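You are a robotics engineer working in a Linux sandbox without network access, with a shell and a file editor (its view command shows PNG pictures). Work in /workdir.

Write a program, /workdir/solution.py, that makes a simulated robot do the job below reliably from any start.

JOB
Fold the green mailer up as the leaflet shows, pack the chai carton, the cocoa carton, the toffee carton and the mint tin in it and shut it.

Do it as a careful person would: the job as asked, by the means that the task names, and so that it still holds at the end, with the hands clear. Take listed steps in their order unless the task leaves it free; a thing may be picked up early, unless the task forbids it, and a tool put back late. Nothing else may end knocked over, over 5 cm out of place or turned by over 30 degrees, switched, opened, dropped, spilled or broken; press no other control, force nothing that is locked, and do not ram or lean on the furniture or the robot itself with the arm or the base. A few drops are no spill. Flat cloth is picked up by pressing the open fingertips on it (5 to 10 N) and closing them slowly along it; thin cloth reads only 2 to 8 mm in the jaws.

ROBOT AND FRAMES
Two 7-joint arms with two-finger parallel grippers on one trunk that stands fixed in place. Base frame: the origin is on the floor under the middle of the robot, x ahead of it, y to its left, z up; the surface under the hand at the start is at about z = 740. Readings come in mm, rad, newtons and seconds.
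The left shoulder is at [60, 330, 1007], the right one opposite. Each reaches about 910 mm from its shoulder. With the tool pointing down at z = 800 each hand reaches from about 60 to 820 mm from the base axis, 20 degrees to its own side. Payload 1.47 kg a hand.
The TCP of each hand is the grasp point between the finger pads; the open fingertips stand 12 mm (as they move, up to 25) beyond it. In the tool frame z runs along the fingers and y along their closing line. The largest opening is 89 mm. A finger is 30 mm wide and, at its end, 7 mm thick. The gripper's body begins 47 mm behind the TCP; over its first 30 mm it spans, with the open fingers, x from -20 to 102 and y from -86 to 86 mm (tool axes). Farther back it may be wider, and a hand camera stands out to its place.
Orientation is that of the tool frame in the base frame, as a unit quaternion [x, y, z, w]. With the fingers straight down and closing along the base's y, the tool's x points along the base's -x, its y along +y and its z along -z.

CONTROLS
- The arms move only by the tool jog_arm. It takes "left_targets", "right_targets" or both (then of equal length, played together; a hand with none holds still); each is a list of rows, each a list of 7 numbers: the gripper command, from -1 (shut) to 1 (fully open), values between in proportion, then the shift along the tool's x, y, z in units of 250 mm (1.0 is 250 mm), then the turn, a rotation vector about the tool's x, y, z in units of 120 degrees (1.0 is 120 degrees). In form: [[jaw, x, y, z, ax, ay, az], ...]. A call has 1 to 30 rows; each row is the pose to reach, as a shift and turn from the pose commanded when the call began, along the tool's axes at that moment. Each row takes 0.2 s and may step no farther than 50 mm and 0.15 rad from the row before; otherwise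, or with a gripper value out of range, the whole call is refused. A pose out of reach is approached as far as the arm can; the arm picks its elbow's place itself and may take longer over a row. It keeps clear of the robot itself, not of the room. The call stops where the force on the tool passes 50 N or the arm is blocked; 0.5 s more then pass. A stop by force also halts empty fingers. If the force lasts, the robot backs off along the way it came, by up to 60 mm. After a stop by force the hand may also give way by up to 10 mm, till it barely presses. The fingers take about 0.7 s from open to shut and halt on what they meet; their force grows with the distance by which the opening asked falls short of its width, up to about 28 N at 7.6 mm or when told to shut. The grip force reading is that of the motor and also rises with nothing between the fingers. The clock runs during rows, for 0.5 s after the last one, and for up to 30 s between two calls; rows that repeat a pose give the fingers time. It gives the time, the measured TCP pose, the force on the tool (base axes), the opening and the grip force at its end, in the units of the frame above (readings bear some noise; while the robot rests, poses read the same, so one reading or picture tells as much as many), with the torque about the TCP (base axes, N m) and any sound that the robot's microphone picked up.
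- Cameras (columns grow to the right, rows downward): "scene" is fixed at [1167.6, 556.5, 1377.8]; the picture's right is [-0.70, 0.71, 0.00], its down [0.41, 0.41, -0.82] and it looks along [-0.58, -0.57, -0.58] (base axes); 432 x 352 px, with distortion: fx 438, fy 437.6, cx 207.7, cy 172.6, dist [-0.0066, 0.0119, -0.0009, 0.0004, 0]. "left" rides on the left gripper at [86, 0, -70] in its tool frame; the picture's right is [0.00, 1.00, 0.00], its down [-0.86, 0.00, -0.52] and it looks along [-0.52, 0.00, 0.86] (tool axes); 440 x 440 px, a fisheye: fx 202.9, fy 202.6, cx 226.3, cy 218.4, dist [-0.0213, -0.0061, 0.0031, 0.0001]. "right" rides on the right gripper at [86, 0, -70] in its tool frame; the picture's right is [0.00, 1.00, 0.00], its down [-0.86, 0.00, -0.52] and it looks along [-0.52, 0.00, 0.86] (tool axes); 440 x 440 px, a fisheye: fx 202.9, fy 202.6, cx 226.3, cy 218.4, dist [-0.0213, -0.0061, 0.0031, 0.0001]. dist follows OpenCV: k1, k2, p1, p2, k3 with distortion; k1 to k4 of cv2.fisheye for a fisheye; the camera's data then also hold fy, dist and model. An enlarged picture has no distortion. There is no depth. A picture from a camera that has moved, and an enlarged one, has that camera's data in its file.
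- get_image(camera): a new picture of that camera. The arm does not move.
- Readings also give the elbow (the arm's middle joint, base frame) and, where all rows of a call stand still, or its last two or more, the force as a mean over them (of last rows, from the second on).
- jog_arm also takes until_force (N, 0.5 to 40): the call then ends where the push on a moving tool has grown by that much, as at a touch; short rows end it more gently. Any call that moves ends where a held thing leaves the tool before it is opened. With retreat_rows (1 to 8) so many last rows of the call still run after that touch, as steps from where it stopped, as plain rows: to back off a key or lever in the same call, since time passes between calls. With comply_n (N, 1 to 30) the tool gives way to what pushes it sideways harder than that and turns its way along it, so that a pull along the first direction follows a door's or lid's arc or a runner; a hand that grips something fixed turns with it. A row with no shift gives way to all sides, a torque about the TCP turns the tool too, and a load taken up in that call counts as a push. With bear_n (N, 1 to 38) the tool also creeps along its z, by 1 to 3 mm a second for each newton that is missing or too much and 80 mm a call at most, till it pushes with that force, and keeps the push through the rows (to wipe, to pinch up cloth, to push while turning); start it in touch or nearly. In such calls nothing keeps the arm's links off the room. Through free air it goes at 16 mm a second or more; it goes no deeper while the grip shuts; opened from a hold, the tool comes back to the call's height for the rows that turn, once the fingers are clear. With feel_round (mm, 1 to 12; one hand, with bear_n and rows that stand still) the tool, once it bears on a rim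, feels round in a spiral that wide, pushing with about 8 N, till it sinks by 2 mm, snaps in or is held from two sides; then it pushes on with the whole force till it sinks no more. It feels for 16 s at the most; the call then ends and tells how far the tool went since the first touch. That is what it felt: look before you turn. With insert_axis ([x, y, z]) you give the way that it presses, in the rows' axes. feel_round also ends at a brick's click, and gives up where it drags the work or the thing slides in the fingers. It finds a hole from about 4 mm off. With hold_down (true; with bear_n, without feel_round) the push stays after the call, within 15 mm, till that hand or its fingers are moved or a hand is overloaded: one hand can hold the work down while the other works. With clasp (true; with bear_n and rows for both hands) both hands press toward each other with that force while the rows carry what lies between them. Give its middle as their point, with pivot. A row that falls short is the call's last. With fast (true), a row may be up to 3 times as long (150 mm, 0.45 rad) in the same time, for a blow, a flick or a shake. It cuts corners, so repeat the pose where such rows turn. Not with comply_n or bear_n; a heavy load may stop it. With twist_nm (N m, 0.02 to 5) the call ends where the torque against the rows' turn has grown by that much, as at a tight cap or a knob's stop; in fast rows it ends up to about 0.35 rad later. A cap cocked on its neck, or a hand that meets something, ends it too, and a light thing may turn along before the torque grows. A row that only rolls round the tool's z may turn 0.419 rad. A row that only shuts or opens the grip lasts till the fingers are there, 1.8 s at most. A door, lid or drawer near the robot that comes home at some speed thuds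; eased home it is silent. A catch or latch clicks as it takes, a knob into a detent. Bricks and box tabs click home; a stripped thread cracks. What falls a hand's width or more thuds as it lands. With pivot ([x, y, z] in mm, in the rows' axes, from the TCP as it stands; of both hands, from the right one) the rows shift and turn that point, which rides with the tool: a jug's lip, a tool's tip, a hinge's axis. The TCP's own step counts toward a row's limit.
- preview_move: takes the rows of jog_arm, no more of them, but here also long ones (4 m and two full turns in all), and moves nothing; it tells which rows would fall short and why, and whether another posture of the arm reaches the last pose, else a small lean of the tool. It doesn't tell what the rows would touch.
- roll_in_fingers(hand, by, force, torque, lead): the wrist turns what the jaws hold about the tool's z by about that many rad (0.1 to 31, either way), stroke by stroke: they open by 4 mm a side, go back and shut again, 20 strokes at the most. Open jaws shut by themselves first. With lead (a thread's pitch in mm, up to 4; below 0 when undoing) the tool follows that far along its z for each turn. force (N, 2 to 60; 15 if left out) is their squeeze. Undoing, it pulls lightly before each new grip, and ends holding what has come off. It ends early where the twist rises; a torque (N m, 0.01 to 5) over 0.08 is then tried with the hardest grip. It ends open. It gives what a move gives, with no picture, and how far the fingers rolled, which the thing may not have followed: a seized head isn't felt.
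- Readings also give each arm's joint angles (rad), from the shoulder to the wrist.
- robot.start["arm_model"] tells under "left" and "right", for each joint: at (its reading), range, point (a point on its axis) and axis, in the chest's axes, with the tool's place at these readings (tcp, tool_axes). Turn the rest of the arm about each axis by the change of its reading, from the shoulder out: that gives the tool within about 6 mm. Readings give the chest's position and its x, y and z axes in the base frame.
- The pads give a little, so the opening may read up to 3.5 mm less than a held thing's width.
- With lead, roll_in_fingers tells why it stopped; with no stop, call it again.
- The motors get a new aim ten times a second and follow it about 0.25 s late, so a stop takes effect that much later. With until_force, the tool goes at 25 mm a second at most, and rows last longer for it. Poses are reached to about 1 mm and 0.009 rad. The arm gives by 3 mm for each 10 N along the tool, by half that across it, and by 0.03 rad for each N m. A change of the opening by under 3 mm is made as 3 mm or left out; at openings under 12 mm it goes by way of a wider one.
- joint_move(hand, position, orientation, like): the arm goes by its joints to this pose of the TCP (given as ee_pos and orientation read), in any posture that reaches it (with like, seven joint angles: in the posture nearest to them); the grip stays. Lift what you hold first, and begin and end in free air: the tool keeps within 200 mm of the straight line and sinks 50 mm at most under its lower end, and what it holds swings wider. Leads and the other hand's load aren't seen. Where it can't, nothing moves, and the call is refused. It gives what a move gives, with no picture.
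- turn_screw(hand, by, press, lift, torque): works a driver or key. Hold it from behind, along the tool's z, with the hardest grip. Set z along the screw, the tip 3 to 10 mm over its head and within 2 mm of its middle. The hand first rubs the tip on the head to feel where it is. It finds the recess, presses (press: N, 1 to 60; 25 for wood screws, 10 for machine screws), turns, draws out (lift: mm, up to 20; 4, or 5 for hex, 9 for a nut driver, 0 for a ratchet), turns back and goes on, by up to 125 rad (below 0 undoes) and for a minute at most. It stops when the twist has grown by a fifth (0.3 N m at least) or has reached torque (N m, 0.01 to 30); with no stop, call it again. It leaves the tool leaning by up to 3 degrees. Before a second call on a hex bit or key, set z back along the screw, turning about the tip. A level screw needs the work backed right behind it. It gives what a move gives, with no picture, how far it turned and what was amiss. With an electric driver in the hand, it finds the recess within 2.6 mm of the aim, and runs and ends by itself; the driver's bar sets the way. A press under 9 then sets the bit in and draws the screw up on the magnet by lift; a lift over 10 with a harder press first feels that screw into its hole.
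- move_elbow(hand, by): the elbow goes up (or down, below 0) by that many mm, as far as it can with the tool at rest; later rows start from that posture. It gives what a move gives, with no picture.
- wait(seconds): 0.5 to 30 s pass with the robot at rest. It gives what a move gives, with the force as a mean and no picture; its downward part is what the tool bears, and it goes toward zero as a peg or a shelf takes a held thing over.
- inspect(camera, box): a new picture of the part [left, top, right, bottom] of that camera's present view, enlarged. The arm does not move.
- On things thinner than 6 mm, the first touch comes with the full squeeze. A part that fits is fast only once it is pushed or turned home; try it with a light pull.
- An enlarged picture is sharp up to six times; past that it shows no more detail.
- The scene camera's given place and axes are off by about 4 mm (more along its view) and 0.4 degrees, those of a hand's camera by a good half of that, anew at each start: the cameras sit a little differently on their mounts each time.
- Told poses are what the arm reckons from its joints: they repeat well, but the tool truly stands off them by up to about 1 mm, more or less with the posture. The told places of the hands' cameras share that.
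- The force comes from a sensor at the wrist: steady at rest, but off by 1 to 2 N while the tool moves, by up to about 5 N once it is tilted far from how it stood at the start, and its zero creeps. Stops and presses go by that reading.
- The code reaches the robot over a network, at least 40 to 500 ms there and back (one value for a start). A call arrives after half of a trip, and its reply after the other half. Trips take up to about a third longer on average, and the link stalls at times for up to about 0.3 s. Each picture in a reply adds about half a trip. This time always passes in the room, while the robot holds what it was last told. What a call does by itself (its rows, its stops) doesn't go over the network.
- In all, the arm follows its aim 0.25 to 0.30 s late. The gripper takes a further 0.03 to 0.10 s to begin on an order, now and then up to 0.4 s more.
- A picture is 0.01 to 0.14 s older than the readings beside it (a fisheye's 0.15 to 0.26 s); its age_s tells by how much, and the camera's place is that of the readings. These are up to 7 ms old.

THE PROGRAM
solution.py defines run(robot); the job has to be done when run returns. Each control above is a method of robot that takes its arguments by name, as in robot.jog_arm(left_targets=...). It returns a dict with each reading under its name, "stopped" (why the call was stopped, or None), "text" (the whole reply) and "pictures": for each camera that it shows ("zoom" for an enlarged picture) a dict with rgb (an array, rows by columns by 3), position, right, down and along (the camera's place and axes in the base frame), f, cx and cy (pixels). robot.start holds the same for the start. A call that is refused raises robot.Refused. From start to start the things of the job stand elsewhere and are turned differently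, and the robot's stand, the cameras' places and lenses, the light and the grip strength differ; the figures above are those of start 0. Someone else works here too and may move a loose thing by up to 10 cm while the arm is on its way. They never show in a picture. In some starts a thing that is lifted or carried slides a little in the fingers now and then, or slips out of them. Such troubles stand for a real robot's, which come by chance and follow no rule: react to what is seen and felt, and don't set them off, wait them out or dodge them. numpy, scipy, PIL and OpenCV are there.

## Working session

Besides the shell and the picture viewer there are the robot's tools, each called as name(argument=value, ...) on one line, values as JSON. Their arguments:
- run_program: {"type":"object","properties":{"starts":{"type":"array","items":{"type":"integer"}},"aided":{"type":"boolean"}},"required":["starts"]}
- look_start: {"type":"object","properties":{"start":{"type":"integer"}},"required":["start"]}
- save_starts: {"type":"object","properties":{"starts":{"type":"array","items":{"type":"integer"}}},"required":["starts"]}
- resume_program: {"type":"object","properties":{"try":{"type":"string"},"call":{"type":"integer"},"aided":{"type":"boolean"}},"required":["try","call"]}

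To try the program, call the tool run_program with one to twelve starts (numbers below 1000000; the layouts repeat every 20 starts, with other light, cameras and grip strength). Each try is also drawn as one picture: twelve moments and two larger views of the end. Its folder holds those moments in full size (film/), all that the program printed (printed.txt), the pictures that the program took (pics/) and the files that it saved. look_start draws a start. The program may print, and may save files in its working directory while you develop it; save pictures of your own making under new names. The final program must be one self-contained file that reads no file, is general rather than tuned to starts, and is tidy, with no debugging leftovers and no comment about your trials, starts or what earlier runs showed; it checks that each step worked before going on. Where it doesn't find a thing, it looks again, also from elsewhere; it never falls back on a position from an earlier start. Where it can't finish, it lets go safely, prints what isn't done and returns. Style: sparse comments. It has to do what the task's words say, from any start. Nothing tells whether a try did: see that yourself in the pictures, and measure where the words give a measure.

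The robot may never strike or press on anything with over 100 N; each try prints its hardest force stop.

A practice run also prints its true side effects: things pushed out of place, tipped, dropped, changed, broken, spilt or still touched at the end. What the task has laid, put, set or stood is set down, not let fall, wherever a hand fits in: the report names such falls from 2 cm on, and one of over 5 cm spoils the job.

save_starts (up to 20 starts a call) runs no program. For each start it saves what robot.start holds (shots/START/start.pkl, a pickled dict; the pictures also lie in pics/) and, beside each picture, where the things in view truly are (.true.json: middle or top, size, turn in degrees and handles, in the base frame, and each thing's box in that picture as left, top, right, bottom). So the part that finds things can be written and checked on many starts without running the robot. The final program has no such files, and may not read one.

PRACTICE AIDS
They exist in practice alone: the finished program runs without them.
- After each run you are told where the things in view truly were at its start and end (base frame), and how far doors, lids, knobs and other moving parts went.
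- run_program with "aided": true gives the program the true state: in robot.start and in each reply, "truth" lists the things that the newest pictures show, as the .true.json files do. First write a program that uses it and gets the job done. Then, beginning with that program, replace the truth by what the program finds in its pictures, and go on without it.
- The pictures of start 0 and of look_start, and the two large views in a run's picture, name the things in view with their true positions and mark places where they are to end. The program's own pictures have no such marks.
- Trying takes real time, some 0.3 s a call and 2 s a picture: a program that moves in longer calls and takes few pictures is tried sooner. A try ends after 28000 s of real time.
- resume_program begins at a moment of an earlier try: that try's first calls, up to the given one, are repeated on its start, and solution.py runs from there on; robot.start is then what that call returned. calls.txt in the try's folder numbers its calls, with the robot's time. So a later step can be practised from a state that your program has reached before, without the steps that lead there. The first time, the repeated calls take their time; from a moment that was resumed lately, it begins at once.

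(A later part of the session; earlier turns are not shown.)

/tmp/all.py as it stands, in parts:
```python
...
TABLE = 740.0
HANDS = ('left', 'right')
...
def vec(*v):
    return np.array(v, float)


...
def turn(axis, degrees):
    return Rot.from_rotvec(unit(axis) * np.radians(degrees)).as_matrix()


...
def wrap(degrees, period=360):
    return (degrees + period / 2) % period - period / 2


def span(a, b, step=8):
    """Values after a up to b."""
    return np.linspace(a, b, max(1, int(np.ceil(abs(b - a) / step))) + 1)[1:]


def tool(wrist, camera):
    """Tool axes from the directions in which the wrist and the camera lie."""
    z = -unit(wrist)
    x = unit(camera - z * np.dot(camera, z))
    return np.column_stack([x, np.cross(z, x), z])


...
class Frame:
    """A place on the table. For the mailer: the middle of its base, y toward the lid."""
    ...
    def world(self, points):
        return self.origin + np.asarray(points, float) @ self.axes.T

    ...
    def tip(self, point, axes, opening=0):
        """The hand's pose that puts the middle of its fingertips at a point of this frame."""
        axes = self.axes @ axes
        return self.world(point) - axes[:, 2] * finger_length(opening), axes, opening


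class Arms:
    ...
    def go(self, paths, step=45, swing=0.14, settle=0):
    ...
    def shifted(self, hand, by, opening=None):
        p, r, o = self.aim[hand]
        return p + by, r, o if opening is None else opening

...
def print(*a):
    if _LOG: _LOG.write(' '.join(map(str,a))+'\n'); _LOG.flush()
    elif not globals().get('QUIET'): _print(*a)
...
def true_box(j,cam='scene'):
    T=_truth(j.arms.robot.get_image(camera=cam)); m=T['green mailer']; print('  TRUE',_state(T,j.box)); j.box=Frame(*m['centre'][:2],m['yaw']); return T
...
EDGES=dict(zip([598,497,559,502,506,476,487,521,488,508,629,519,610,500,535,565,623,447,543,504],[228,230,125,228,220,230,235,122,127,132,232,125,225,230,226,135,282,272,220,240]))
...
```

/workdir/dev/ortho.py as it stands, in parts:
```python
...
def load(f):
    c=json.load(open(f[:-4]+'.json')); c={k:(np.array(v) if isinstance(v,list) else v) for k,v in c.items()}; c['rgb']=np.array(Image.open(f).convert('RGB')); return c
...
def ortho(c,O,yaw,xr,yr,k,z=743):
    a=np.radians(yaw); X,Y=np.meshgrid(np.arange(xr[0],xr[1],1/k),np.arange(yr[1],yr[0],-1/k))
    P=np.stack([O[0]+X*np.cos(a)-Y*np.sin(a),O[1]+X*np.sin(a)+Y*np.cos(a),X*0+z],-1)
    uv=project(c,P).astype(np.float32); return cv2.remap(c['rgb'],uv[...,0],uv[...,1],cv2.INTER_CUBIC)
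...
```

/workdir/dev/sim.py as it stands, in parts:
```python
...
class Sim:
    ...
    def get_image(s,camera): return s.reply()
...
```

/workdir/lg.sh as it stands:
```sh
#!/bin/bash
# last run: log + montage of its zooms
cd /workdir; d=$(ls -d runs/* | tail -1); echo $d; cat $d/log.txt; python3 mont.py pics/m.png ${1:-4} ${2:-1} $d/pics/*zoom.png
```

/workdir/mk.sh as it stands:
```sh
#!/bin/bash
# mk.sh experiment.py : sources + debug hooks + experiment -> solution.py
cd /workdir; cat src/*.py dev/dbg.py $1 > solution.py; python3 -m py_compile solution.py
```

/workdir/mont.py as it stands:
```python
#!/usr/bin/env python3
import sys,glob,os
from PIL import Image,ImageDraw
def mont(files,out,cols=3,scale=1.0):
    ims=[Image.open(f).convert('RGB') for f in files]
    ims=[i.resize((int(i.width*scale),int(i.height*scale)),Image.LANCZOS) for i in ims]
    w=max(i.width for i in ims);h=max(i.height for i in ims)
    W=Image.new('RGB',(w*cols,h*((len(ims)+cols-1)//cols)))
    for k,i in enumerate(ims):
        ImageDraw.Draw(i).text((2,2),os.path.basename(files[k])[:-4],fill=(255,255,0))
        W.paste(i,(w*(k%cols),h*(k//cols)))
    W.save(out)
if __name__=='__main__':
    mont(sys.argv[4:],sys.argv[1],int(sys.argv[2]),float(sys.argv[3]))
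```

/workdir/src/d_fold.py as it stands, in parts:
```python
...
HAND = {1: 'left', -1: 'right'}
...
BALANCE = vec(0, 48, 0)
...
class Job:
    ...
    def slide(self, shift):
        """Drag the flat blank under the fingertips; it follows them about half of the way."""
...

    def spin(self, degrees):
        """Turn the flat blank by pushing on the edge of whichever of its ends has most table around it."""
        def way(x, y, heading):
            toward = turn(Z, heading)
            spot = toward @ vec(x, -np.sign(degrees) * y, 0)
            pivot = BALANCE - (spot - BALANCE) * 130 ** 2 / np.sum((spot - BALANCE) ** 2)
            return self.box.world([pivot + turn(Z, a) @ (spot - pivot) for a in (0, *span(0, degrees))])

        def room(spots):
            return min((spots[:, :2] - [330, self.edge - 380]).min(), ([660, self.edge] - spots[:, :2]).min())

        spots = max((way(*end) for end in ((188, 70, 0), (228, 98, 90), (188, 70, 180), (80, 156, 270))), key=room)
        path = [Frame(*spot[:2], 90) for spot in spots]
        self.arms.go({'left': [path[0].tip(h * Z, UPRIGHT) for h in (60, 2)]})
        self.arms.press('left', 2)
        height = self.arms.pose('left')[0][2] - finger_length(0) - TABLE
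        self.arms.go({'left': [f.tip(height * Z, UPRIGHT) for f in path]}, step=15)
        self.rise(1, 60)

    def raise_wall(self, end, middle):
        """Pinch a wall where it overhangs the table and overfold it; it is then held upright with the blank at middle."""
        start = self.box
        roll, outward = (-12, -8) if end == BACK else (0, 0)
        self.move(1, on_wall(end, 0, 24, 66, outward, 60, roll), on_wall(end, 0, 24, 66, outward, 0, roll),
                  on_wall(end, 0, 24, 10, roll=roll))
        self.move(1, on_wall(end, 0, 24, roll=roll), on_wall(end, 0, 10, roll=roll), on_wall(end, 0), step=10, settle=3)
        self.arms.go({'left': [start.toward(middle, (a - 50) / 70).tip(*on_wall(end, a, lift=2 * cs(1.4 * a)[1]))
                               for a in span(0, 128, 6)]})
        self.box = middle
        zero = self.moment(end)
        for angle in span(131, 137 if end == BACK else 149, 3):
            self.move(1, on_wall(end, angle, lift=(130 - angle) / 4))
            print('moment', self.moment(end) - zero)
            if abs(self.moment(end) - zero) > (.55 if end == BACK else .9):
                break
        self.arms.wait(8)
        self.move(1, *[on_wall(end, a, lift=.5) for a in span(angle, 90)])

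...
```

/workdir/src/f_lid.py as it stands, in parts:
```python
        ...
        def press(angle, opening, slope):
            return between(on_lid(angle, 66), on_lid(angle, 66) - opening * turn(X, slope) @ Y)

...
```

```bash
cd /workdir && ./lg.sh 5 1.2 | cut -c1-220
```

```text
runs/023_start6
  TRUE M 475,56,741 90 t0 bw=90 liw=100 llw=95 low=90 lwt=80 rlw=94 rwt=80 tf=71
t317 |R -28,82,43 o0 | M 0,0,1 90 t0 bw=90 fw=89 liw=100 llw=95 low=90 lwt=80 riw=99 rlw=94 tf=71   
t319 |R -7,68,43 o0 |    
t322 |L 0,64,207 o50 |    
t325 |L -0,37,149 o53 | tf=90   
t327 |L -0,11,134 o48 F0,0,2 | M -1,-0,1 90 t0 lid=11 rwt=80 tf=106   
t329 |L -1,-5,117 o44 F0,1,4 | M -1,-4,1 90 t0 lid=26 tf=114   
t331 |L -0,-16,101 o39 F-0,-1,4 | lid=41 tf=120   
t332 |L 0,-21,89 o39 F1,-0,3 | M -1,-3,1 90 t0 lid=52   
t333 |L 0,-25,79 o40 F1,-1,3 | M -1,-2,1 90 t0 lid=61 tf=116   
t335 |L -0,-37,74 o62 F0,0,3 T18,5,2 | M -1,-1,1 90 t0 tf=105   
t336 |L -0,-43,70 o62 F1,-1,3 | M 0,-2,1 90 t0 lid=74 tf=102   
t338 |L 0,-45,64 o62 F1,-1,1 | lid=83 tf=96   
t339 |L -0,-45,62 o62 F1,-1,2 | lid=86 tf=93   
t340 |L -0,-45,60 o62 F0,-1,2 | lid=89 tf=91   
t342 |L 0,-45,148 o62 F0,0,-1 |    
t344 |R -148,87,103 o0 F-0,-0,1 |    
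t347 |L 120,100,300 o50 |    
  ZOOM M 0,-2,1 90 t0 bw=91 fw=89 liw=100 llw=95 low=90 lwt=80 lid=89 rlw=94 tf=91
t358 |    
  TRUE M 0,-2,1 90 t0 bw=91 fw=89 liw=100 llw=95 low=90 lwt=80 lid=89 rlw=94 tf=91
  ZOOM M 0,0,1 90 t0 bw=91 fw=89 lfe=90 liw=100 llw=95 low=90 lwt=80 lid=89 rlw=94 tf=91
```

View /workdir/pics/m.png

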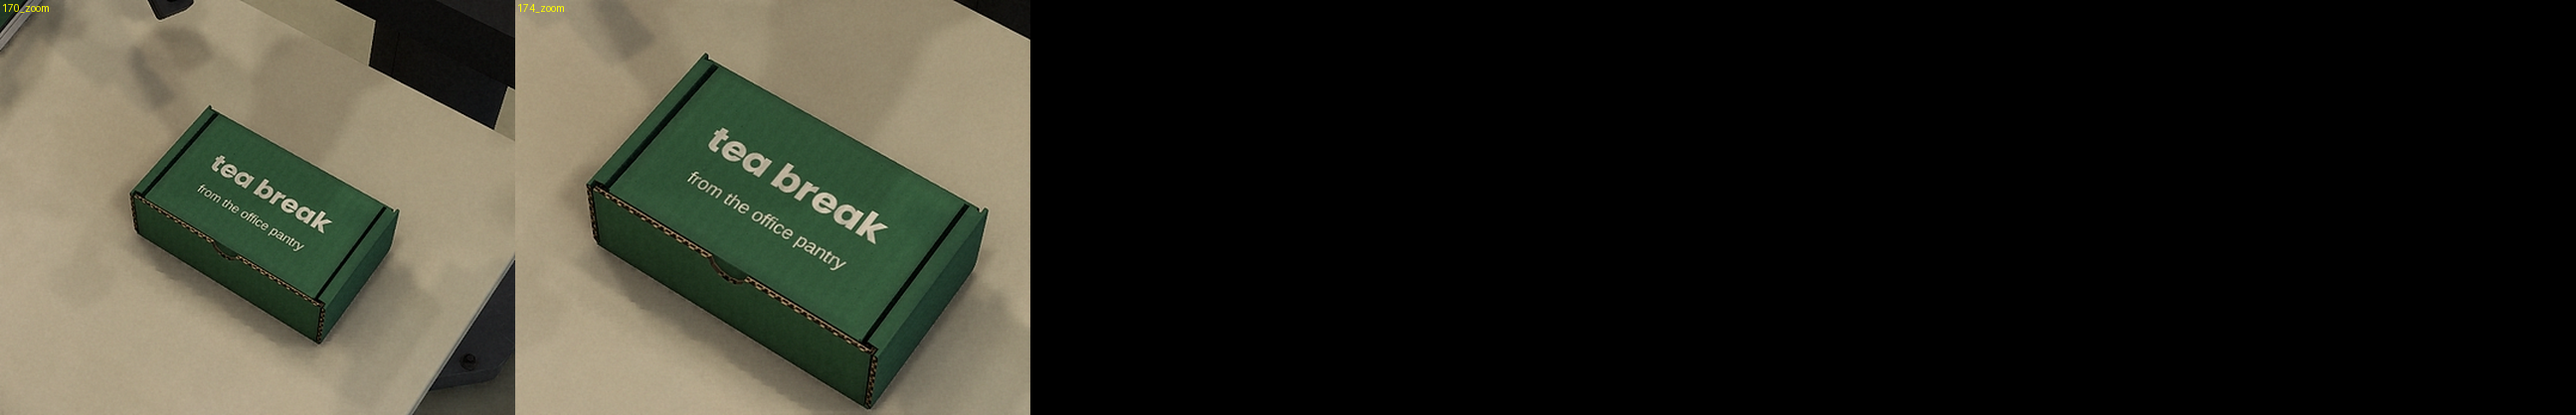

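```bash
cd /workdir; python3 - <<'E'
import json,glob,numpy as np
def T(n):
    o={}
    for f in glob.glob(f'shots/{n}/pics/*.true.json'):
        d=json.load(open(f)); d=d if isinstance(d,list) else d.get('things',d)
        for t in d: o[t['name']]=t
    return o
t=T(0)
for k,v in t.items():
    if 'mailer' not in k: print(k,{a:b for a,b in v.items() if a not in('name','box')})
import matplotlib; matplotlib.use('Agg')
E
python3 - <<'E'
import json,glob,numpy as np,cv2
from PIL import Image
def T(n):
    o={}
    for f in glob.glob(f'/workdir/shots/{n}/pics/*.true.json'):
        d=json.load(open(f)); d=d if isinstance(d,list) else d.get('things',d)
        for t in d: o[t['name']]=t
    return o
for n in range(20):
    t=T(n); c=json.load(open(f'/workdir/shots/{n}/pics/000_scene.json'))
    print(n,' '.join('%s %.0f,%.0f,%.0f d%.0f'%(k[:2],*t[k]['centre'][:2],t[k]['yaw']%180,min(np.hypot(t[k]['centre'][0]-60,t[k]['centre'][1]-s) for s in(330,-330))) if k in t else k[:2]+' --' for k in('chai carton','cocoa carton','toffee carton','mint tin')),'cam',np.round(c['position']),round(c['f']))
E
```

```text
chai carton {'centre': [819.0, 47.0, 751.0], 'size': [58.0, 40.0, 22.0], 'yaw': -152.0, 'tilt': 0, 'foot_top_z': [740.0, 762.0]}
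cocoa carton {'centre': [753.0, -141.0, 750.0], 'size': [60.0, 40.0, 20.0], 'yaw': -87.0, 'tilt': 0, 'foot_top_z': [740.0, 760.0]}
toffee carton {'centre': [818.0, -46.0, 750.0], 'size': [55.0, 36.0, 20.0], 'yaw': 98.0, 'tilt': 0, 'foot_top_z': [740.0, 760.0]}
mint tin {'centre': [873.0, -157.0, 749.0], 'size': [54.0, 36.0, 18.0], 'yaw': -69.0, 'tilt': 0, 'foot_top_z': [740.0, 758.0]}
leaflet {'centre': [571.0, -339.0, 873.0], 'size': [420.0, 193.0, 265.0], 'yaw': -180.0, 'tilt': 0, 'foot_top_z': [740.0, 1005.0]}
0 ch 819,47,28 d810 co 753,-141,93 d718 to 818,-46,98 d809 mi 873,-157,111 d831 cam [1168.  556. 1378.] 438
1 ch 798,111,36 d770 co 688,152,146 d653 to 766,-128,83 d734 mi 798,31,78 d796 cam [1340.  514. 1722.] 476
2 ch 789,96,172 d766 co 823,-92,50 d799 to 806,-215,73 d755 mi 719,-179,124 d676 cam [1359.  173. 1821.] 476
3 ch 775,148,76 d738 co 749,-79,10 d733 to 772,-7,163 d782 mi 654,-178,172 d613 cam [1244.  195. 1424.] 441
4 ch 814,161,113 d773 co 710,-47,23 d709 to 791,-142,22 d755 mi 798,66,85 d784 cam [1364.  764. 1497.] 476
5 ch 761,-144,13 d725 co 780,99,12 d756 to 676,-38,179 d682 mi 890,-154,79 d848 cam [1072.  330. 1620.] 396
6 ch 740,166,54 d699 co 757,-4,4 d769 to 649,-152,39 d615 mi 730,-115,166 d704 cam [ 901.  324. 1555.] 414
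7 ch 881,-280,59 d823 co 799,-17,133 d803 to 817,-117,93 d786 mi 719,-222,160 d668 cam [1140.  234. 1568.] 434
8 ch 711,-154,68 d674 co 888,-259,91 d831 to 725,-268,114 d668 mi 810,-225,48 d757 cam [1214.  189. 1446.] 411
9 ch 821,71,111 d804 co 814,-291,44 d755 to 774,-83,124 d756 mi 766,-209,144 d716 cam [ 987.  346. 1571.] 392
10 ch 877,187,166 d829 co 823,-1,124 d831 to 803,-198,148 d755 mi 747,-95,178 d726 cam [1012.  416. 1610.] 366
11 ch 895,85,101 d870 co 817,12,172 d821 to 723,-213,61 d673 mi 707,-91,161 d690 cam [1359.  317. 1846.] 476
12 ch 813,168,165 d770 co 811,38,162 d806 to 776,-57,162 d766 mi 743,-146,87 d707 cam [1199.  172. 1443.] 433
13 ch 818,135,49 d783 co 672,-167,24 d633 to 842,-145,7 d804 mi 718,16,24 d729 cam [  49.  174. 1500.] 358
14 ch 807,-165,166 d765 co 815,82,117 d795 to 850,178,88 d804 mi 796,-40,173 d791 cam [ 982.  449. 1571.] 398
15 ch 737,-76,94 d723 co 814,-73,79 d797 to 717,-267,86 d660 mi 680,-164,36 d642 cam [1207.  385. 1352.] 476
16 ch 850,76,135 d830 co 792,-52,54 d783 to 923,232,115 d869 mi 860,-184,154 d813 cam [1168.  460. 1436.] 347
17 ch 767,6,3 d778 co 664,-119,152 d640 to 817,-86,84 d795 mi 674,156,37 d638 cam [1205.  333. 1881.] 476
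18 ch 750,139,95 d716 co 807,-36,136 d803 to 827,-174,64 d783 mi 712,-78,54 d699 cam [1062.  414. 1489.] 428
19 ch 766,135,23 d732 co 679,159,92 d642 to 785,-103,154 d760 mi 814,41,168 d807 cam [1249.  824. 1582.] 476Traceback (most recent call last):
  File "<stdin>", line 11, in <module>
ModuleNotFoundError: No module named 'matplotlib'
```

```bash
cd /workdir && python3 - <<'E'
import sys; sys.path.insert(0,'dev')
from ortho import *
ims=[]
for n in range(20):
    o=ortho(load(f'shots/{n}/pics/000_scene.png'),[0,0],-90,(-330,400),(230,1130),.5,z=740)
    o=np.ascontiguousarray(np.clip(o*1.15,0,255).astype(np.uint8)); cv2.putText(o,str(n),(5,20),0,.7,(255,255,0),2); ims.append(o)
Image.fromarray(np.vstack([np.hstack(ims[i:i+5]) for i in range(0,20,5)])).save('pics/m.png')
E
```

```text
(no output)
```

View /workdir/pics/m.png

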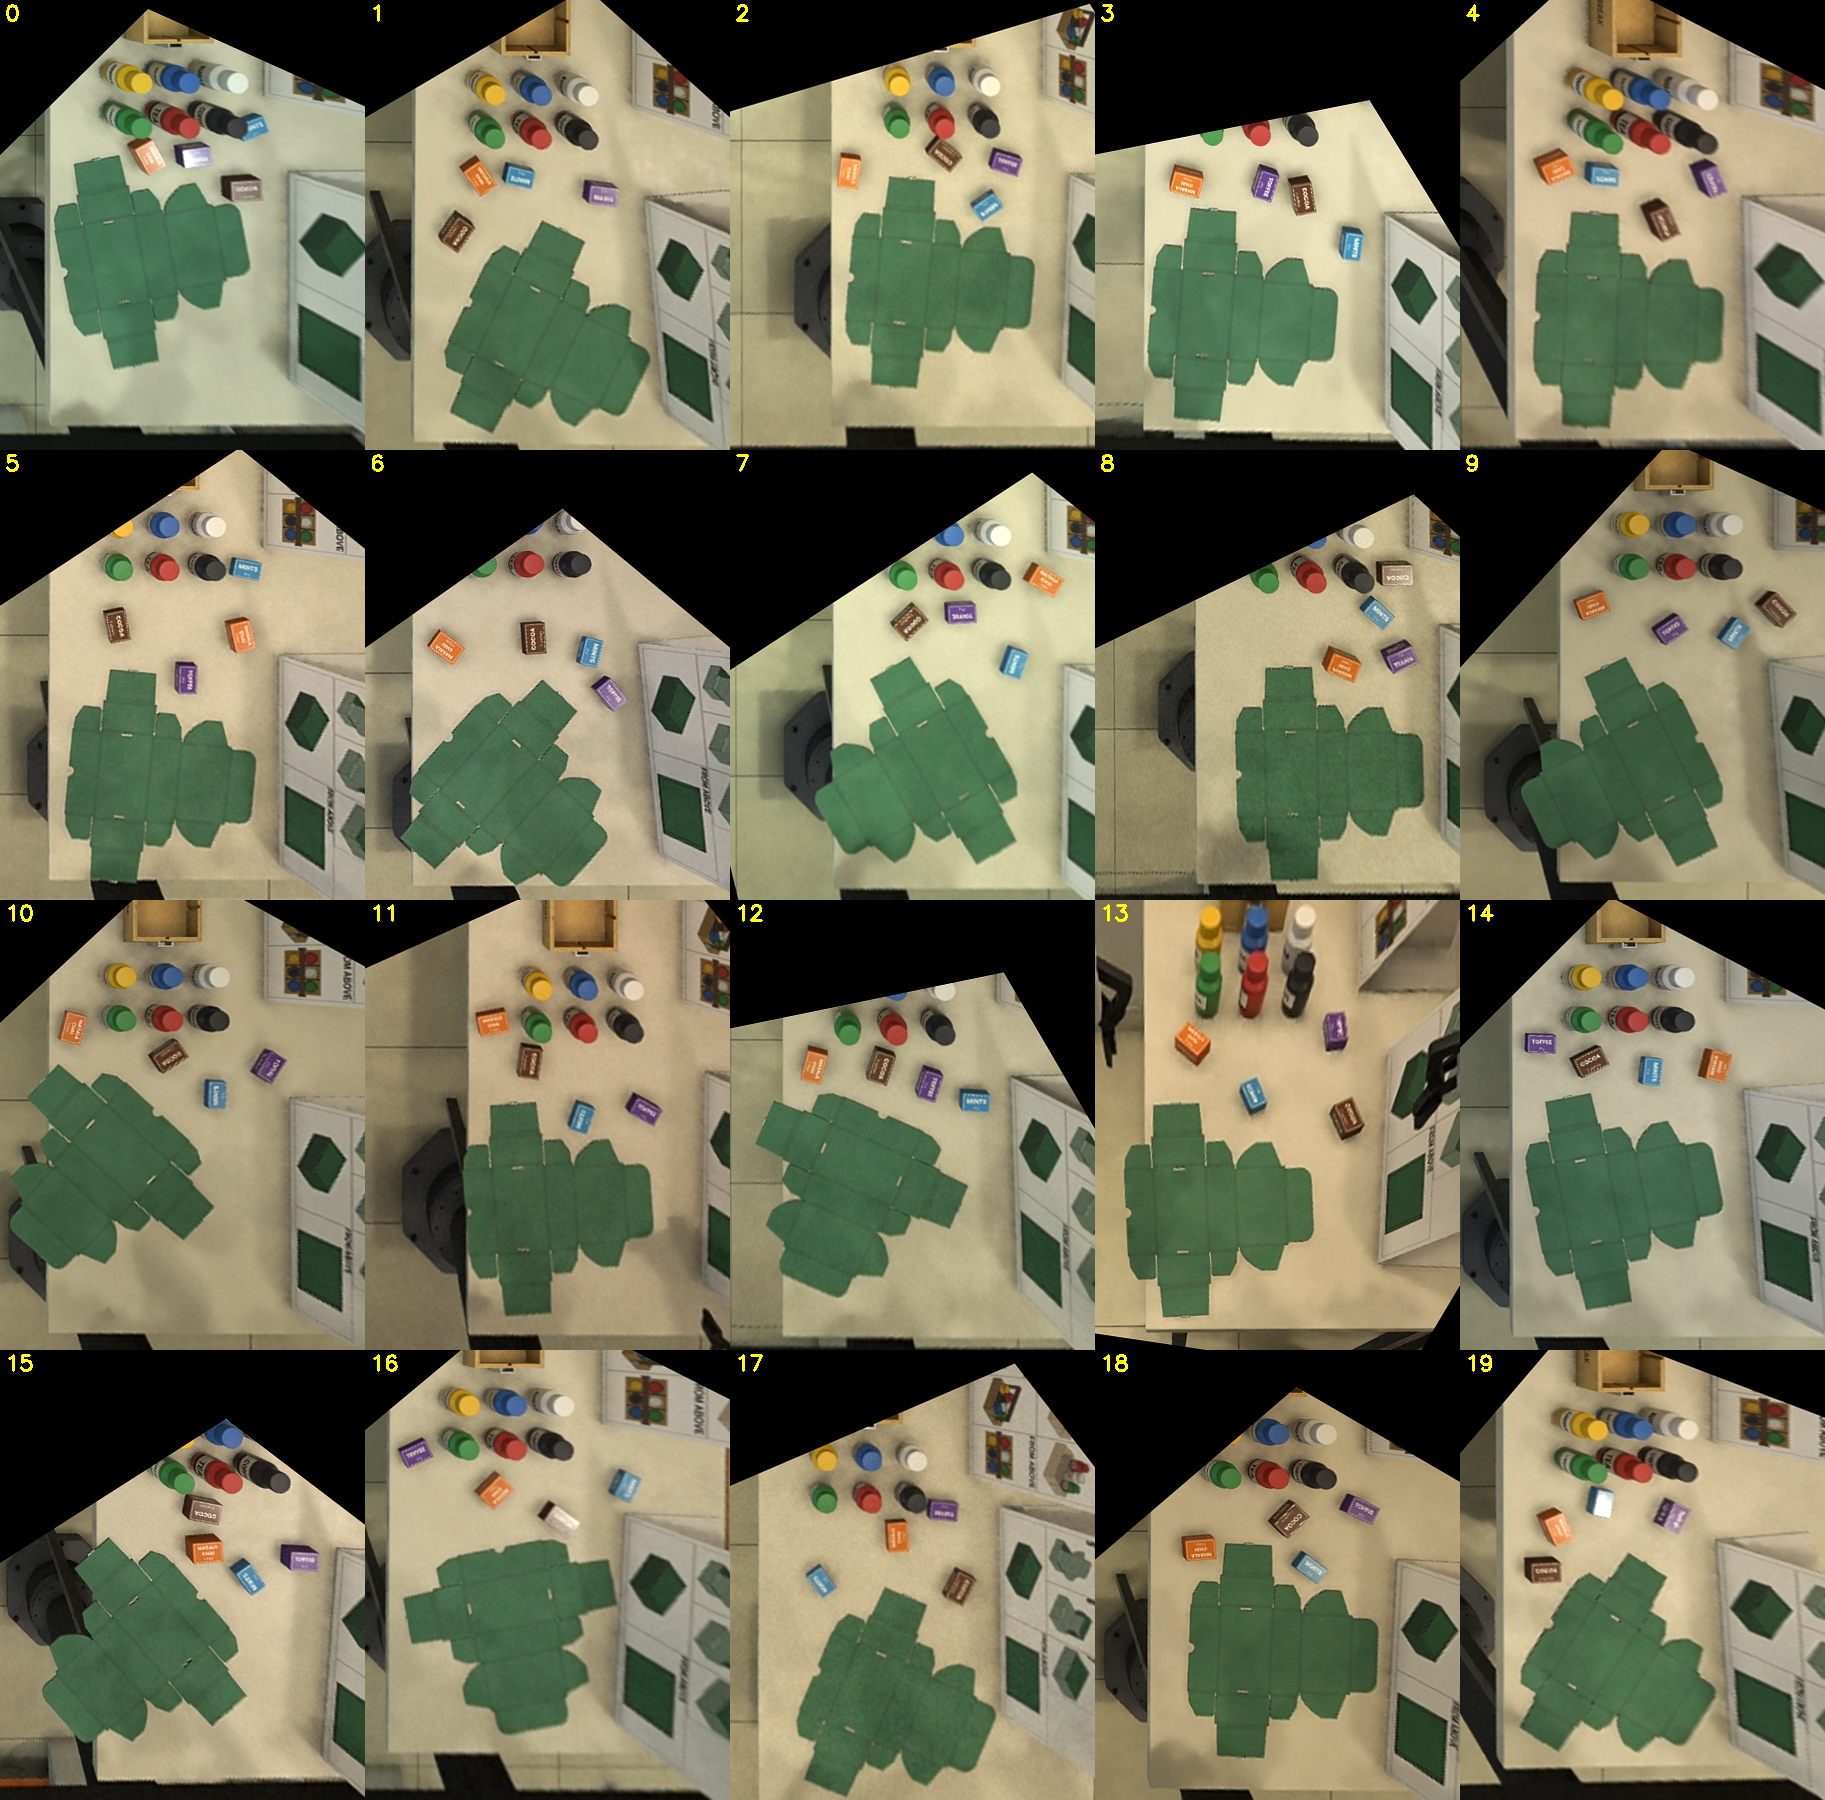

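```bash
cd /workdir && python3 - <<'E'
s=open('src/d_fold.py').read()
i=s.index("    def spin("); k=s.index("    def raise_wall")
s=s[:i]+'''    def spin(self, degrees):
        """Turn the flat blank under the fingertips of both hands."""
        middle = Frame(*self.box.world(BALANCE)[:2], 90)

        def spot(side, angle):
            return turn(Z, angle) @ vec(85 * side, 0, 0)

        self.arms.go({HAND[s]: [middle.tip(spot(s, -degrees) + h * Z, tool(vec(.25 * s, 0, 1), s * X)) for h in (60, 7)] for s in HAND})
        for hand in HANDS:
            self.arms.press(hand, 7)
        self.arms.go({HAND[s]: [self.arms.shifted(HAND[s], middle.axes @ (spot(s, a) - spot(s, -degrees)))
                                for a in span(-degrees, degrees)] for s in HAND})
        self.arms.go({hand: [self.arms.shifted(hand, 60 * Z)] for hand in HANDS})

'''+s[k:]
open('src/d_fold.py','w').write(s)
E
cat > dev/e11.py <<'E'
def run(robot):
    j=Job(robot); T=true_box(j); E=EDGES[int(T['green mailer']['centre'][0])]
    def shoot():
        for h in HANDS: robot.get_image(camera=h)
    try:
        c=j.box.world(BALANCE); DOWN=tool(vec(-.6,0,1),X)
        j.arms.go({HAND[s]:[(vec(c[0]-40,c[1]+s*130,930),turn(Z,-s*a)@tool(Z,X),89) for a in (120,)] for s in HAND},settle=2); shoot()
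        j.arms.go({HAND[s]:[(vec(c[0]-40,c[1]+s*130,930),turn(Z,-s*a)@tool(Z,X),89) for a in (60,0)] for s in HAND},settle=2); shoot()
        j.arms.go({HAND[s]:[(vec(740,E-240+s*130,930),DOWN,89)] for s in HAND},settle=2); shoot(); robot.get_image(camera='scene')
        j.arms.go({HAND[s]:[(vec(450,E-200+s*180,930),tool(Z,X),89)] for s in HAND})
        for i in range(5):
            true_box(j); spin=wrap(145-j.box.yaw)
            if abs(spin)<10: break
            shift=vec(470,E-140,TABLE)-j.box.world(BALANCE)
            if np.linalg.norm(shift)>45:
                j.arms.go({'right':[(vec(420,E-400,930),tool(Z,X),0)]}); j.slide(shift*.8)
            else: j.spin(np.clip(spin*.7,-45,45))
    except Failed as e: print('FAILED',e)
    true_box(j)
E
./mk.sh dev/e11.py
```

```text
(no output)
```

run_program(starts=[27,36,31,20], aided=true)

```text
start 27: the program ran to its end; ended at 55 s after 44 calls; force stops 0; side effects: none; picture: runs/024_start27/film.png
truly, at the start (base frame, mm): green mailer middle [521.0, -86.0, 741.0], turned 30.0 degrees; chai carton middle [881.0, -280.0, 751.0], turned -121.0 degrees; green mailer inside top [519.0, -82.0, 743.0], turned 30.0 degrees; cocoa carton middle [799.0, -17.0, 750.0], turned 133.0 degrees; toffee carton middle [817.0, -117.0, 750.0], turned 93.0 degrees; mint tin middle [719.0, -222.0, 749.0], turned -20.0 degrees; leaflet middle [499.0, -416.0, 873.0], turned 179.0 degrees; green mailer left wall top middle [391.0, -160.0, 741.0], turned to -0.0 degrees (shut 90.0, open 0.0); green mailer left front ear middle [468.0, -208.0, 741.0], turned to -0.0 degrees (shut 90.0, open 0.0); green mailer left inner wall middle [364.0, -176.0, 741.0], turned to -0.0 degrees (shut 90.0,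 open 0.0); green mailer left outer wall middle [420.0, -144.0, 741.0], turned to -0.0 degrees (shut 90.0, open 0.0); green mailer tuck flap middle [405.0, 118.0, 741.0], turned to -0.0 degrees (shut 90.0, open 0.0); green mailer lid middle [442.0, 52.0, 741.0], turned to -0.0 degrees (shut 90.0, open 0.0); green mailer left back ear middle [389.0, -71.0, 741.0], turned to 0.0 degrees (shut 90.0, open 0.0); green mailer left lid wing middle [357.0, 4.0, 741.0], turned to 0.0 degrees (shut 90.0, open 0.0); green mailer front wall middle [561.0, -155.0, 741.0], turned to 0.0 degrees (shut 90.0, open 0.0)
truly, at the end (base frame, mm): green mailer middle [543.0, -3.0, 742.0], turned 136.0 degrees; chai carton middle [881.0, -280.0, 751.0], turned -121.0 degrees; green mailer inside top [540.0, -6.0, 743.0], turned 136.0 degrees; cocoa carton middle [799.0, -17.0, 750.0], turned 133.0 degrees; toffee carton middle [817.0, -117.0, 750.0], turned 93.0 degrees; mint tin middle [719.0, -222.0, 749.0], turned -20.0 degrees; green mailer right outer wall middle [459.0, 79.0, 742.0], turned to 0.0 degrees (shut 90.0, open 0.0); green mailer left back ear middle [565.0, -134.0, 742.0], turned to 0.2 degrees (shut 90.0, open 0.0); green mailer left lid wing middle [501.0, -186.0, 742.0], turned to 0.3 degrees (shut 90.0, open 0.0); green mailer right wall top middle [436.0, 102.0, 742.0], turned to 0.0 degrees (shut 90.0, open 0.0); green mailer right back ear middle [411.0, 16.0, 742.0], turned to 0.1 degrees (shut 90.0, open 0.0); green mailer back wall middle [487.0, -61.0, 742.0], turned to -0.0 degrees (shut 90.0, open 0.0); green mailer right front ear middle [521.0, 129.0, 742.0], turned to 0.1 degrees (shut 90.0, open 0.0); green mailer right inner wall middle [413.0, 124.0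, 742.0], turned to 0.0 degrees (shut 90.0, open 0.0); green mailer lid middle [432.0, -117.0, 742.0], turned to 0.0 degrees (shut 90.0, open 0.0); green mailer left outer wall middle [627.0, -85.0, 742.0], turned to 0.0 degrees (shut 90.0, open 0.0)
truly, parts that move: green mailer left wall top turns from 90 (shut) to 0 (open) degrees: -0 at the start, -0 to 0.1 on the way, 0.1 at the end; green mailer left front ear turns from 90 (shut) to 0 (open) degrees: -0 at the start, -0 to 0.1 on the way, 0.1 at the end; green mailer left inner wall turns from 90 (shut) to 0 (open) degrees: -0 at the start, -0 to -0 on the way, 0 at the end; green mailer left outer wall turns from 90 (shut) to 0 (open) degrees: -0 at the start, -0 to -0 on the way, 0 at the end; green mailer tuck flap turns from 90 (shut) to 0 (open) degrees: -0 at the start, -0 to 0.2 on the way, 0.2 at the end; green mailer lid turns from 90 (shut) to 0 (open) degrees: -0 at the start, -0 to -0 on the way, 0 at the end; green mailer left back ear turns from 90 (shut) to 0 (open) degrees: 0 at the start, 0 to 0.2 on the way, 0.2 at the end; green mailer left lid wing turns from 90 (shut) to 0 (open) degrees: 0 at the start, 0 to 0.3 on the way, 0.3 at the end

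start 36: the program ran to its end; ended at 47 s after 43 calls; force stops 0; side effects: none; picture: runs/024_start36/film.png
truly, at the start (base frame, mm): green mailer middle [623.0, 38.0, 741.0], turned 101.0 degrees; chai carton middle [850.0, 76.0, 751.0], turned 135.0 degrees; green mailer inside top [619.0, 37.0, 743.0], turned 101.0 degrees; cocoa carton middle [792.0, -52.0, 750.0], turned -126.0 degrees; toffee carton middle [923.0, 232.0, 750.0], turned -65.0 degrees; mint tin middle [860.0, -184.0, 749.0], turned 154.0 degrees; green mailer right lid wing middle [447.0, 103.0, 741.0], turned to 0.0 degrees (shut 90.0, open 0.0); green mailer right back ear middle [524.0, 128.0, 741.0], turned to 0.0 degrees (shut 90.0, open 0.0); leaflet middle [588.0, -276.0, 873.0], turned 177.0 degrees; green mailer right inner wall middle [588.0, 216.0, 741.0], turned to -0.0 degrees (shut 90.0, open 0.0); green mailer right wall top middle [594.0, 185.0, 741.0], turned to -0.0 degrees (shut 90.0, open 0.0); green mailer left lid wing middle [485.0, -89.0, 741.0], turned to 0.0 degrees (shut 90.0, open 0.0); green mailer right outer wall middle [600.0, 153.0, 741.0], turned to -0.0 degrees (shut 90.0, open 0.0); green mailer lid middle [466.0, 7.0, 741.0], turned to -0.0 degrees (shut 90.0, open 0.0); green mailer tuck flap middle [392.0, -7.0, 741.0], turned to -0.0 degrees (shut 90.0, open 0.0); green mailer left back ear middle [566.0, -83.0, 741.0], turned to 0.0 degrees (shut 90.0, open 0.0)
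truly, at the end (base frame, mm): green mailer middle [521.0, 158.0, 742.0], turned 140.0 degrees; chai carton middle [850.0, 76.0, 751.0], turned 135.0 degrees; green mailer inside top [519.0, 155.0, 743.0], turned 140.0 degrees; cocoa carton middle [792.0, -52.0, 750.0], turned -126.0 degrees; toffee carton middle [923.0, 232.0, 750.0], turned -65.0 degrees; mint tin middle [860.0, -184.0, 749.0], turned 154.0 degrees; green mailer right outer wall middle [431.0, 233.0, 742.0], turned to 0.0 degrees (shut 90.0, open 0.0); green mailer left back ear middle [553.0, 29.0, 742.0], turned to 0.1 degrees (shut 90.0, open 0.0); green mailer left lid wing middle [495.0, -28.0, 742.0], turned to 0.3 degrees (shut 90.0, open 0.0); green mailer back wall middle [470.0, 96.0, 742.0], turned to -0.0 degrees (shut 90.0, open 0.0); green mailer lid middle [419.0, 35.0, 742.0], turned to 0.0 degrees (shut 90.0, open 0.0); green mailer right front ear middle [489.0, 288.0, 742.0], turned to 0.1 degrees (shut 90.0, open 0.0); green mailer right wall top middle [406.0, 254.0, 742.0], turned to 0.0 degrees (shut 90.0, open 0.0); green mailer front wall middle [573.0, 220.0, 742.0], turned to 0.2 degrees (shut 90.0, open 0.0); green mailer right back ear middle [388.0, 166.0, 742.0], turned to 0.1 degrees (shut 90.0, open 0.0); green mailer right inner wall middle [382.0, 274.0, 742.0], turned to -0.0 degrees (shut 90.0, open 0.0)
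truly, parts that move: green mailer right lid wing turns from 90 (shut) to 0 (open) degrees: 0 at the start, 0 to 0 on the way, 0 at the end; green mailer right back ear turns from 90 (shut) to 0 (open) degrees: 0 at the start, 0 to 0.1 on the way, 0.1 at the end; green mailer right inner wall turns from 90 (shut) to 0 (open) degrees: -0 at the start, -0 to -0 on the way, -0 at the end; green mailer right wall top turns from 90 (shut) to 0 (open) degrees: -0 at the start, -0.1 to -0 on the way, 0 at the end; green mailer left lid wing turns from 90 (shut) to 0 (open) degrees: 0 at the start, 0 to 0.3 on the way, 0.3 at the end; green mailer right outer wall turns from 90 (shut) to 0 (open) degrees: -0 at the start, -0 to 0.1 on the way, 0 at the end; green mailer lid turns from 90 (shut) to 0 (open) degrees: -0 at the start, -0 to 0.1 on the way, 0 at the end; green mailer tuck flap turns from 90 (shut) to 0 (open) degrees: -0 at the start, -0 to -0 on the way, -0 at the end

start 31: the program ran to its end; ended at 50 s after 50 calls; force stops 0; side effects: none; picture: runs/024_start31/film.png
truly, at the start (base frame, mm): green mailer middle [519.0, 27.0, 741.0], turned -176.0 degrees; chai carton middle [895.0, 85.0, 751.0], turned -79.0 degrees; green mailer inside top [519.0, 23.0, 743.0], turned -176.0 degrees; cocoa carton middle [817.0, 12.0, 750.0], turned 172.0 degrees; toffee carton middle [723.0, -213.0, 750.0], turned -119.0 degrees; mint tin middle [707.0, -91.0, 749.0], turned -19.0 degrees; leaflet middle [582.0, -430.0, 873.0], turned 179.0 degrees; green mailer tuck flap middle [536.0, -207.0, 741.0], turned to -0.0 degrees (shut 90.0, open 0.0); green mailer lid middle [530.0, -132.0, 741.0], turned to -0.0 degrees (shut 90.0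, open 0.0); green mailer left lid wing middle [628.0, -126.0, 741.0], turned to 0.0 degrees (shut 90.0, open 0.0); green mailer right lid wing middle [433.0, -140.0, 741.0], turned to 0.0 degrees (shut 90.0, open 0.0); green mailer back wall middle [525.0, -54.0, 741.0], turned to -0.0 degrees (shut 90.0, open 0.0); green mailer left back ear middle [632.0, -45.0, 741.0], turned to 0.0 degrees (shut 90.0, open 0.0); green mailer right front ear middle [406.0, 98.0, 741.0], turned to -0.0 degrees (shut 90.0, open 0.0); green mailer front wall middle [513.0, 107.0, 741.0], turned to 0.0 degrees (shut 90.0, open 0.0); green mailer right back ear middle [417.0, -60.0, 741.0], turned to 0.0 degrees (shut 90.0, open 0.0)
truly, at the end (base frame, mm): green mailer middle [486.0, 22.0, 742.0], turned 154.0 degrees; chai carton middle [895.0, 85.0, 751.0], turned -79.0 degrees; green mailer inside top [484.0, 19.0, 743.0], turned 154.0 degrees; cocoa carton middle [817.0, 12.0, 750.0], turned 172.0 degrees; toffee carton middle [723.0, -213.0, 750.0], turned -119.0 degrees; mint tin middle [707.0, -91.0, 749.0], turned -19.0 degrees; green mailer lid middle [416.0, -121.0, 741.0], turned to 0.0 degrees (shut 90.0, open 0.0); green mailer front wall middle [521.0, 94.0, 742.0], turned to 0.2 degrees (shut 90.0, open 0.0); green mailer back wall middle [450.0, -50.0, 742.0], turned to -0.0 degrees (shut 90.0, open 0.0); green mailer left lid wing middle [504.0, -164.0, 742.0], turned to 0.2 degrees (shut 90.0, open 0.0); green mailer right front ear middle [424.0, 140.0, 742.0], turned to 0.1 degrees (shut 90.0, open 0.0); green mailer left back ear middle [548.0, -96.0, 742.0], turned to 0.4 degrees (shut 90.0, open 0.0); green mailer right outer wall middle [380.0, 74.0, 742.0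], turned to 0.1 degrees (shut 90.0, open 0.0); green mailer tuck flap middle [383.0, -189.0, 742.0], turned to 0.4 degrees (shut 90.0, open 0.0); green mailer right lid wing middle [327.0, -78.0, 742.0], turned to 0.2 degrees (shut 90.0, open 0.0); green mailer right wall top middle [351.0, 88.0, 742.0], turned to -0.0 degrees (shut 90.0, open 0.0)
truly, parts that move: green mailer tuck flap turns from 90 (shut) to 0 (open) degrees: -0 at the start, -0 to 0.4 on the way, 0.4 at the end; green mailer lid turns from 90 (shut) to 0 (open) degrees: -0 at the start, -0 to 0.1 on the way, 0 at the end; green mailer left lid wing turns from 90 (shut) to 0 (open) degrees: 0 at the start, 0 to 0.2 on the way, 0.2 at the end; green mailer right lid wing turns from 90 (shut) to 0 (open) degrees: 0 at the start, 0 to 0.2 on the way, 0.2 at the end; green mailer back wall turns from 90 (shut) to 0 (open) degrees: -0 at the start, -0.1 to -0 on the way, -0 at the end; green mailer left back ear turns from 90 (shut) to 0 (open) degrees: 0 at the start, 0 to 0.4 on the way, 0.4 at the end; green mailer right front ear turns from 90 (shut) to 0 (open) degrees: -0 at the start, -0 to 0.1 on the way, 0.1 at the end; green mailer front wall turns from 90 (shut) to 0 (open) degrees: 0 at the start, 0 to 0.2 on the way, 0.2 at the end

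start 20: the program ran to its end; ended at 54 s after 54 calls; force stops 0; side effects: none; picture: runs/024_start20/film.png
truly, at the start (base frame, mm): green mailer middle [598.0, 99.0, 741.0], turned -169.0 degrees; chai carton middle [819.0, 47.0, 751.0], turned -152.0 degrees; green mailer inside top [599.0, 95.0, 743.0], turned -169.0 degrees; cocoa carton middle [753.0, -141.0, 750.0], turned -87.0 degrees; toffee carton middle [818.0, -46.0, 750.0], turned 98.0 degrees; mint tin middle [873.0, -157.0, 749.0], turned -69.0 degrees; leaflet middle [571.0, -339.0, 873.0], turned -180.0 degrees; green mailer right lid wing middle [532.0, -76.0, 741.0], turned to 0.0 degrees (shut 90.0, open 0.0); green mailer tuck flap middle [642.0, -131.0, 741.0], turned to -0.0 degrees (shut 90.0, open 0.0); green mailer right back ear middle [507.0, 1.0, 741.0], turned to 0.0 degrees (shut 90.0, open 0.0); green mailer lid middle [628.0, -57.0, 741.0], turned to -0.0 degrees (shut 90.0, open 0.0); green mailer right front ear middle [478.0, 157.0, 741.0], turned to -0.0 degrees (shut 90.0, open 0.0); green mailer right wall top middle [451.0, 71.0, 741.0], turned to -0.0 degrees (shut 90.0, open 0.0); green mailer right inner wall middle [420.0, 65.0, 741.0], turned to -0.0 degrees (shut 90.0, open 0.0); green mailer back wall middle [613.0, 20.0, 741.0], turned to -0.0 degrees (shut 90.0, open 0.0); green mailer right outer wall middle [483.0, 77.0, 741.0], turned to -0.0 degrees (shut 90.0, open 0.0)
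truly, at the end (base frame, mm): green mailer middle [517.0, 120.0, 742.0], turned 156.0 degrees; chai carton middle [819.0, 47.0, 751.0], turned -152.0 degrees; green mailer inside top [515.0, 117.0, 743.0], turned 156.0 degrees; cocoa carton middle [753.0, -141.0, 750.0], turned -87.0 degrees; toffee carton middle [818.0, -46.0, 750.0], turned 98.0 degrees; mint tin middle [873.0, -157.0, 749.0], turned -69.0 degrees; green mailer lid middle [453.0, -26.0, 741.0], turned to 0.0 degrees (shut 90.0, open 0.0); green mailer front wall middle [549.0, 194.0, 742.0], turned to 0.2 degrees (shut 90.0, open 0.0); green mailer back wall middle [485.0, 46.0, 742.0], turned to -0.0 degrees (shut 90.0, open 0.0); green mailer left lid wing middle [543.0, -65.0, 742.0], turned to 0.3 degrees (shut 90.0, open 0.0); green mailer right front ear middle [450.0, 236.0, 742.0], turned to 0.1 degrees (shut 90.0, open 0.0); green mailer tuck flap middle [423.0, -95.0, 742.0], turned to 0.4 degrees (shut 90.0, open 0.0); green mailer right outer wall middle [409.0, 167.0, 742.0], turned to 0.0 degrees (shut 90.0, open 0.0); green mailer left back ear middle [584.0, 5.0, 742.0], turned to 0.3 degrees (shut 90.0, open 0.0); green mailer right lid wing middle [363.0, 13.0, 742.0], turned to 0.2 degrees (shut 90.0, open 0.0); green mailer left front ear middle [647.0, 150.0, 742.0], turned to 0.5 degrees (shut 90.0, open 0.0)
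truly, parts that move: green mailer right lid wing turns from 90 (shut) to 0 (open) degrees: 0 at the start, 0 to 0.2 on the way, 0.2 at the end; green mailer tuck flap turns from 90 (shut) to 0 (open) degrees: -0 at the start, -0 to 0.4 on the way, 0.4 at the end; green mailer right back ear turns from 90 (shut) to 0 (open) degrees: 0 at the start, 0 to 0.3 on the way, 0.3 at the end; green mailer lid turns from 90 (shut) to 0 (open) degrees: -0 at the start, -0 to -0 on the way, 0 at the end; green mailer right front ear turns from 90 (shut) to 0 (open) degrees: -0 at the start, -0 to 0.1 on the way, 0.1 at the end; green mailer right wall top turns from 90 (shut) to 0 (open) degrees: -0 at the start, -0 to -0 on the way, 0 at the end; green mailer right inner wall turns from 90 (shut) to 0 (open) degrees: -0 at the start, -0 to -0 on the way, 0 at the end; green mailer back wall turns from 90 (shut) to 0 (open) degrees: -0 at the start, -0.1 to -0 on the way, -0 at the end
```

```bash
cd /workdir && for d in runs/024*; do echo $d; grep -E "M |FAIL|reach" $d/log.txt | grep -v TRUE | cut -c1-170; done; python3 mont.py pics/m.png 4 1 $(for d in runs/024*; do ls $d/pics/*left.png | tail -1;  ls $d/pics/*right.png | tail -1; done)
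```

```text
runs/024_start20
t3 |L 14,-88,178 o89 |R 64,168,178 o89 | M 0,0,1 -169 t0    
t18 |L F2,-1,6 | M -1,0,1 -169 t0    
t22 |L 147,-70,3 o90 F-3,1,8 T16,-4,5 | M 121,-53,1 -167 t0    
t32 |L -62,-11,6 o0 F3,-3,9 |R 60,109,7 o0 F-2,2,6 | M -19,4,1 178 t0    
t33 |L -61,-9,64 o0 F-0,1,0 |R 63,107,63 o0 | M -18,4,2 178 t0    
t36 |R F1,1,3 | M -1,-0,1 178 t0    
t39 |L -30,-33,6 o0 F4,-2,9 |R 28,129,7 o0 F-3,1,6 | M -12,2,1 168 t0    
t44 |R F1,1,4 | M -1,-0,1 168 t0    
t47 |L -5,-38,6 o0 F5,-1,11 |R 4,133,6 o0 F-3,0,6 | M -12,0,2 161 t0    
t48 |L -6,-36,62 o0 |R 6,133,64 o0 | M -13,0,2 161 t0    
t53 |L 12,-36,6 o0 F4,1,8 |R -14,132,7 o0 F-3,-1,6 | M -6,1,1 156 t0    
runs/024_start27
t3 |L 30,181,178 o89 |R -100,-45,178 o89 | M 0,0,1 30 t0    
t20 |L 83,70,6 o0 F-0,0,2 |R -83,26,7 o0 | M 1,-0,2 30 t0    
t29 |L -18,130,6 o0 F4,1,7 |R 21,-36,6 o0 F-4,-1,9 T-14,16,-3 | M 29,12,1 66 t0    
t30 |L -23,131,62 o0 |R 22,-34,63 o0 F-0,0,1 | M 29,13,1 67 t0    
t39 |R F-2,2,7 | M 0,-1,1 67 t0    
t42 |L 34,124,6 o0 F4,-0,8 |R -34,-32,6 o0 F-3,1,9 T-7,16,-5 | M 40,13,1 117 t0    
t44 |L 32,127,62 o0 |R -32,-30,63 o0 | M 41,14,2 117 t0    
t48 |L F2,1,5 | M -0,-1,1 117 t0    
t53 |L 84,35,6 o0 F0,-3,5 |R -85,59,6 o0 F0,3,8 | M 12,-7,1 135 t0    
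t54 |L 84,38,64 o0 |R -84,59,63 o0 | M 12,-6,2 136 t0    
runs/024_start31
t3 |L 30,-84,177 o89 |R 49,175,178 o89 | M 0,0,1 -176 t0    
t19 |L F3,-2,8 | M 0,1,1 -176 t0    
t21 |L 60,-10,3 o89 F-2,0,5 | M 55,-8,1 -176 t0    
t22 |L 62,-11,59 o89 | M 56,-8,2 -176 t0    
t28 |L F2,-1,7 | M -1,0,2 -176 t0    
t32 |L -44,-26,6 o0 F4,-2,8 |R 40,123,6 o0 F-3,2,6 | M -15,4,1 169 t0    
t34 |L -44,-24,63 o0 F-0,1,-0 |R 43,120,64 o0 | M -15,4,2 168 t0    
t41 |L -6,-36,6 o0 F3,-0,7 |R 2,132,6 o0 F-4,0,6 | M -6,2,2 159 t0    
t49 |L 16,-35,6 o0 F4,0,7 |R -20,130,6 o0 F-3,-1,6 | M -3,2,1 154 t0    
runs/024_start36
t3 |L 135,62,178 o89 |R -120,112,178 o89 | M 0,0,1 101 t0    
t20 | M -1,0,1 101 t0    
t25 |L 136,85,3 o90 F-3,-2,8 | M 102,75,1 102 t0    
t26 |L 139,88,58 o89 | M 103,76,2 102 t0    
t36 |L 81,72,6 o0 F1,-3,6 |R -82,22,7 o0 F-2,3,7 | M 30,1,1 134 t0    
t37 |L 81,74,63 o0 |R -81,22,64 o0 | M 30,2,1 135 t0    
t45 |L 64,-7,7 o0 F-2,-2,6 |R -66,100,7 o0 F2,3,9 | M 2,-4,1 140 t0    
t46 |L 67,-4,63 o0 |R -67,101,62 o0 | M 3,-3,2 140 t0    
```

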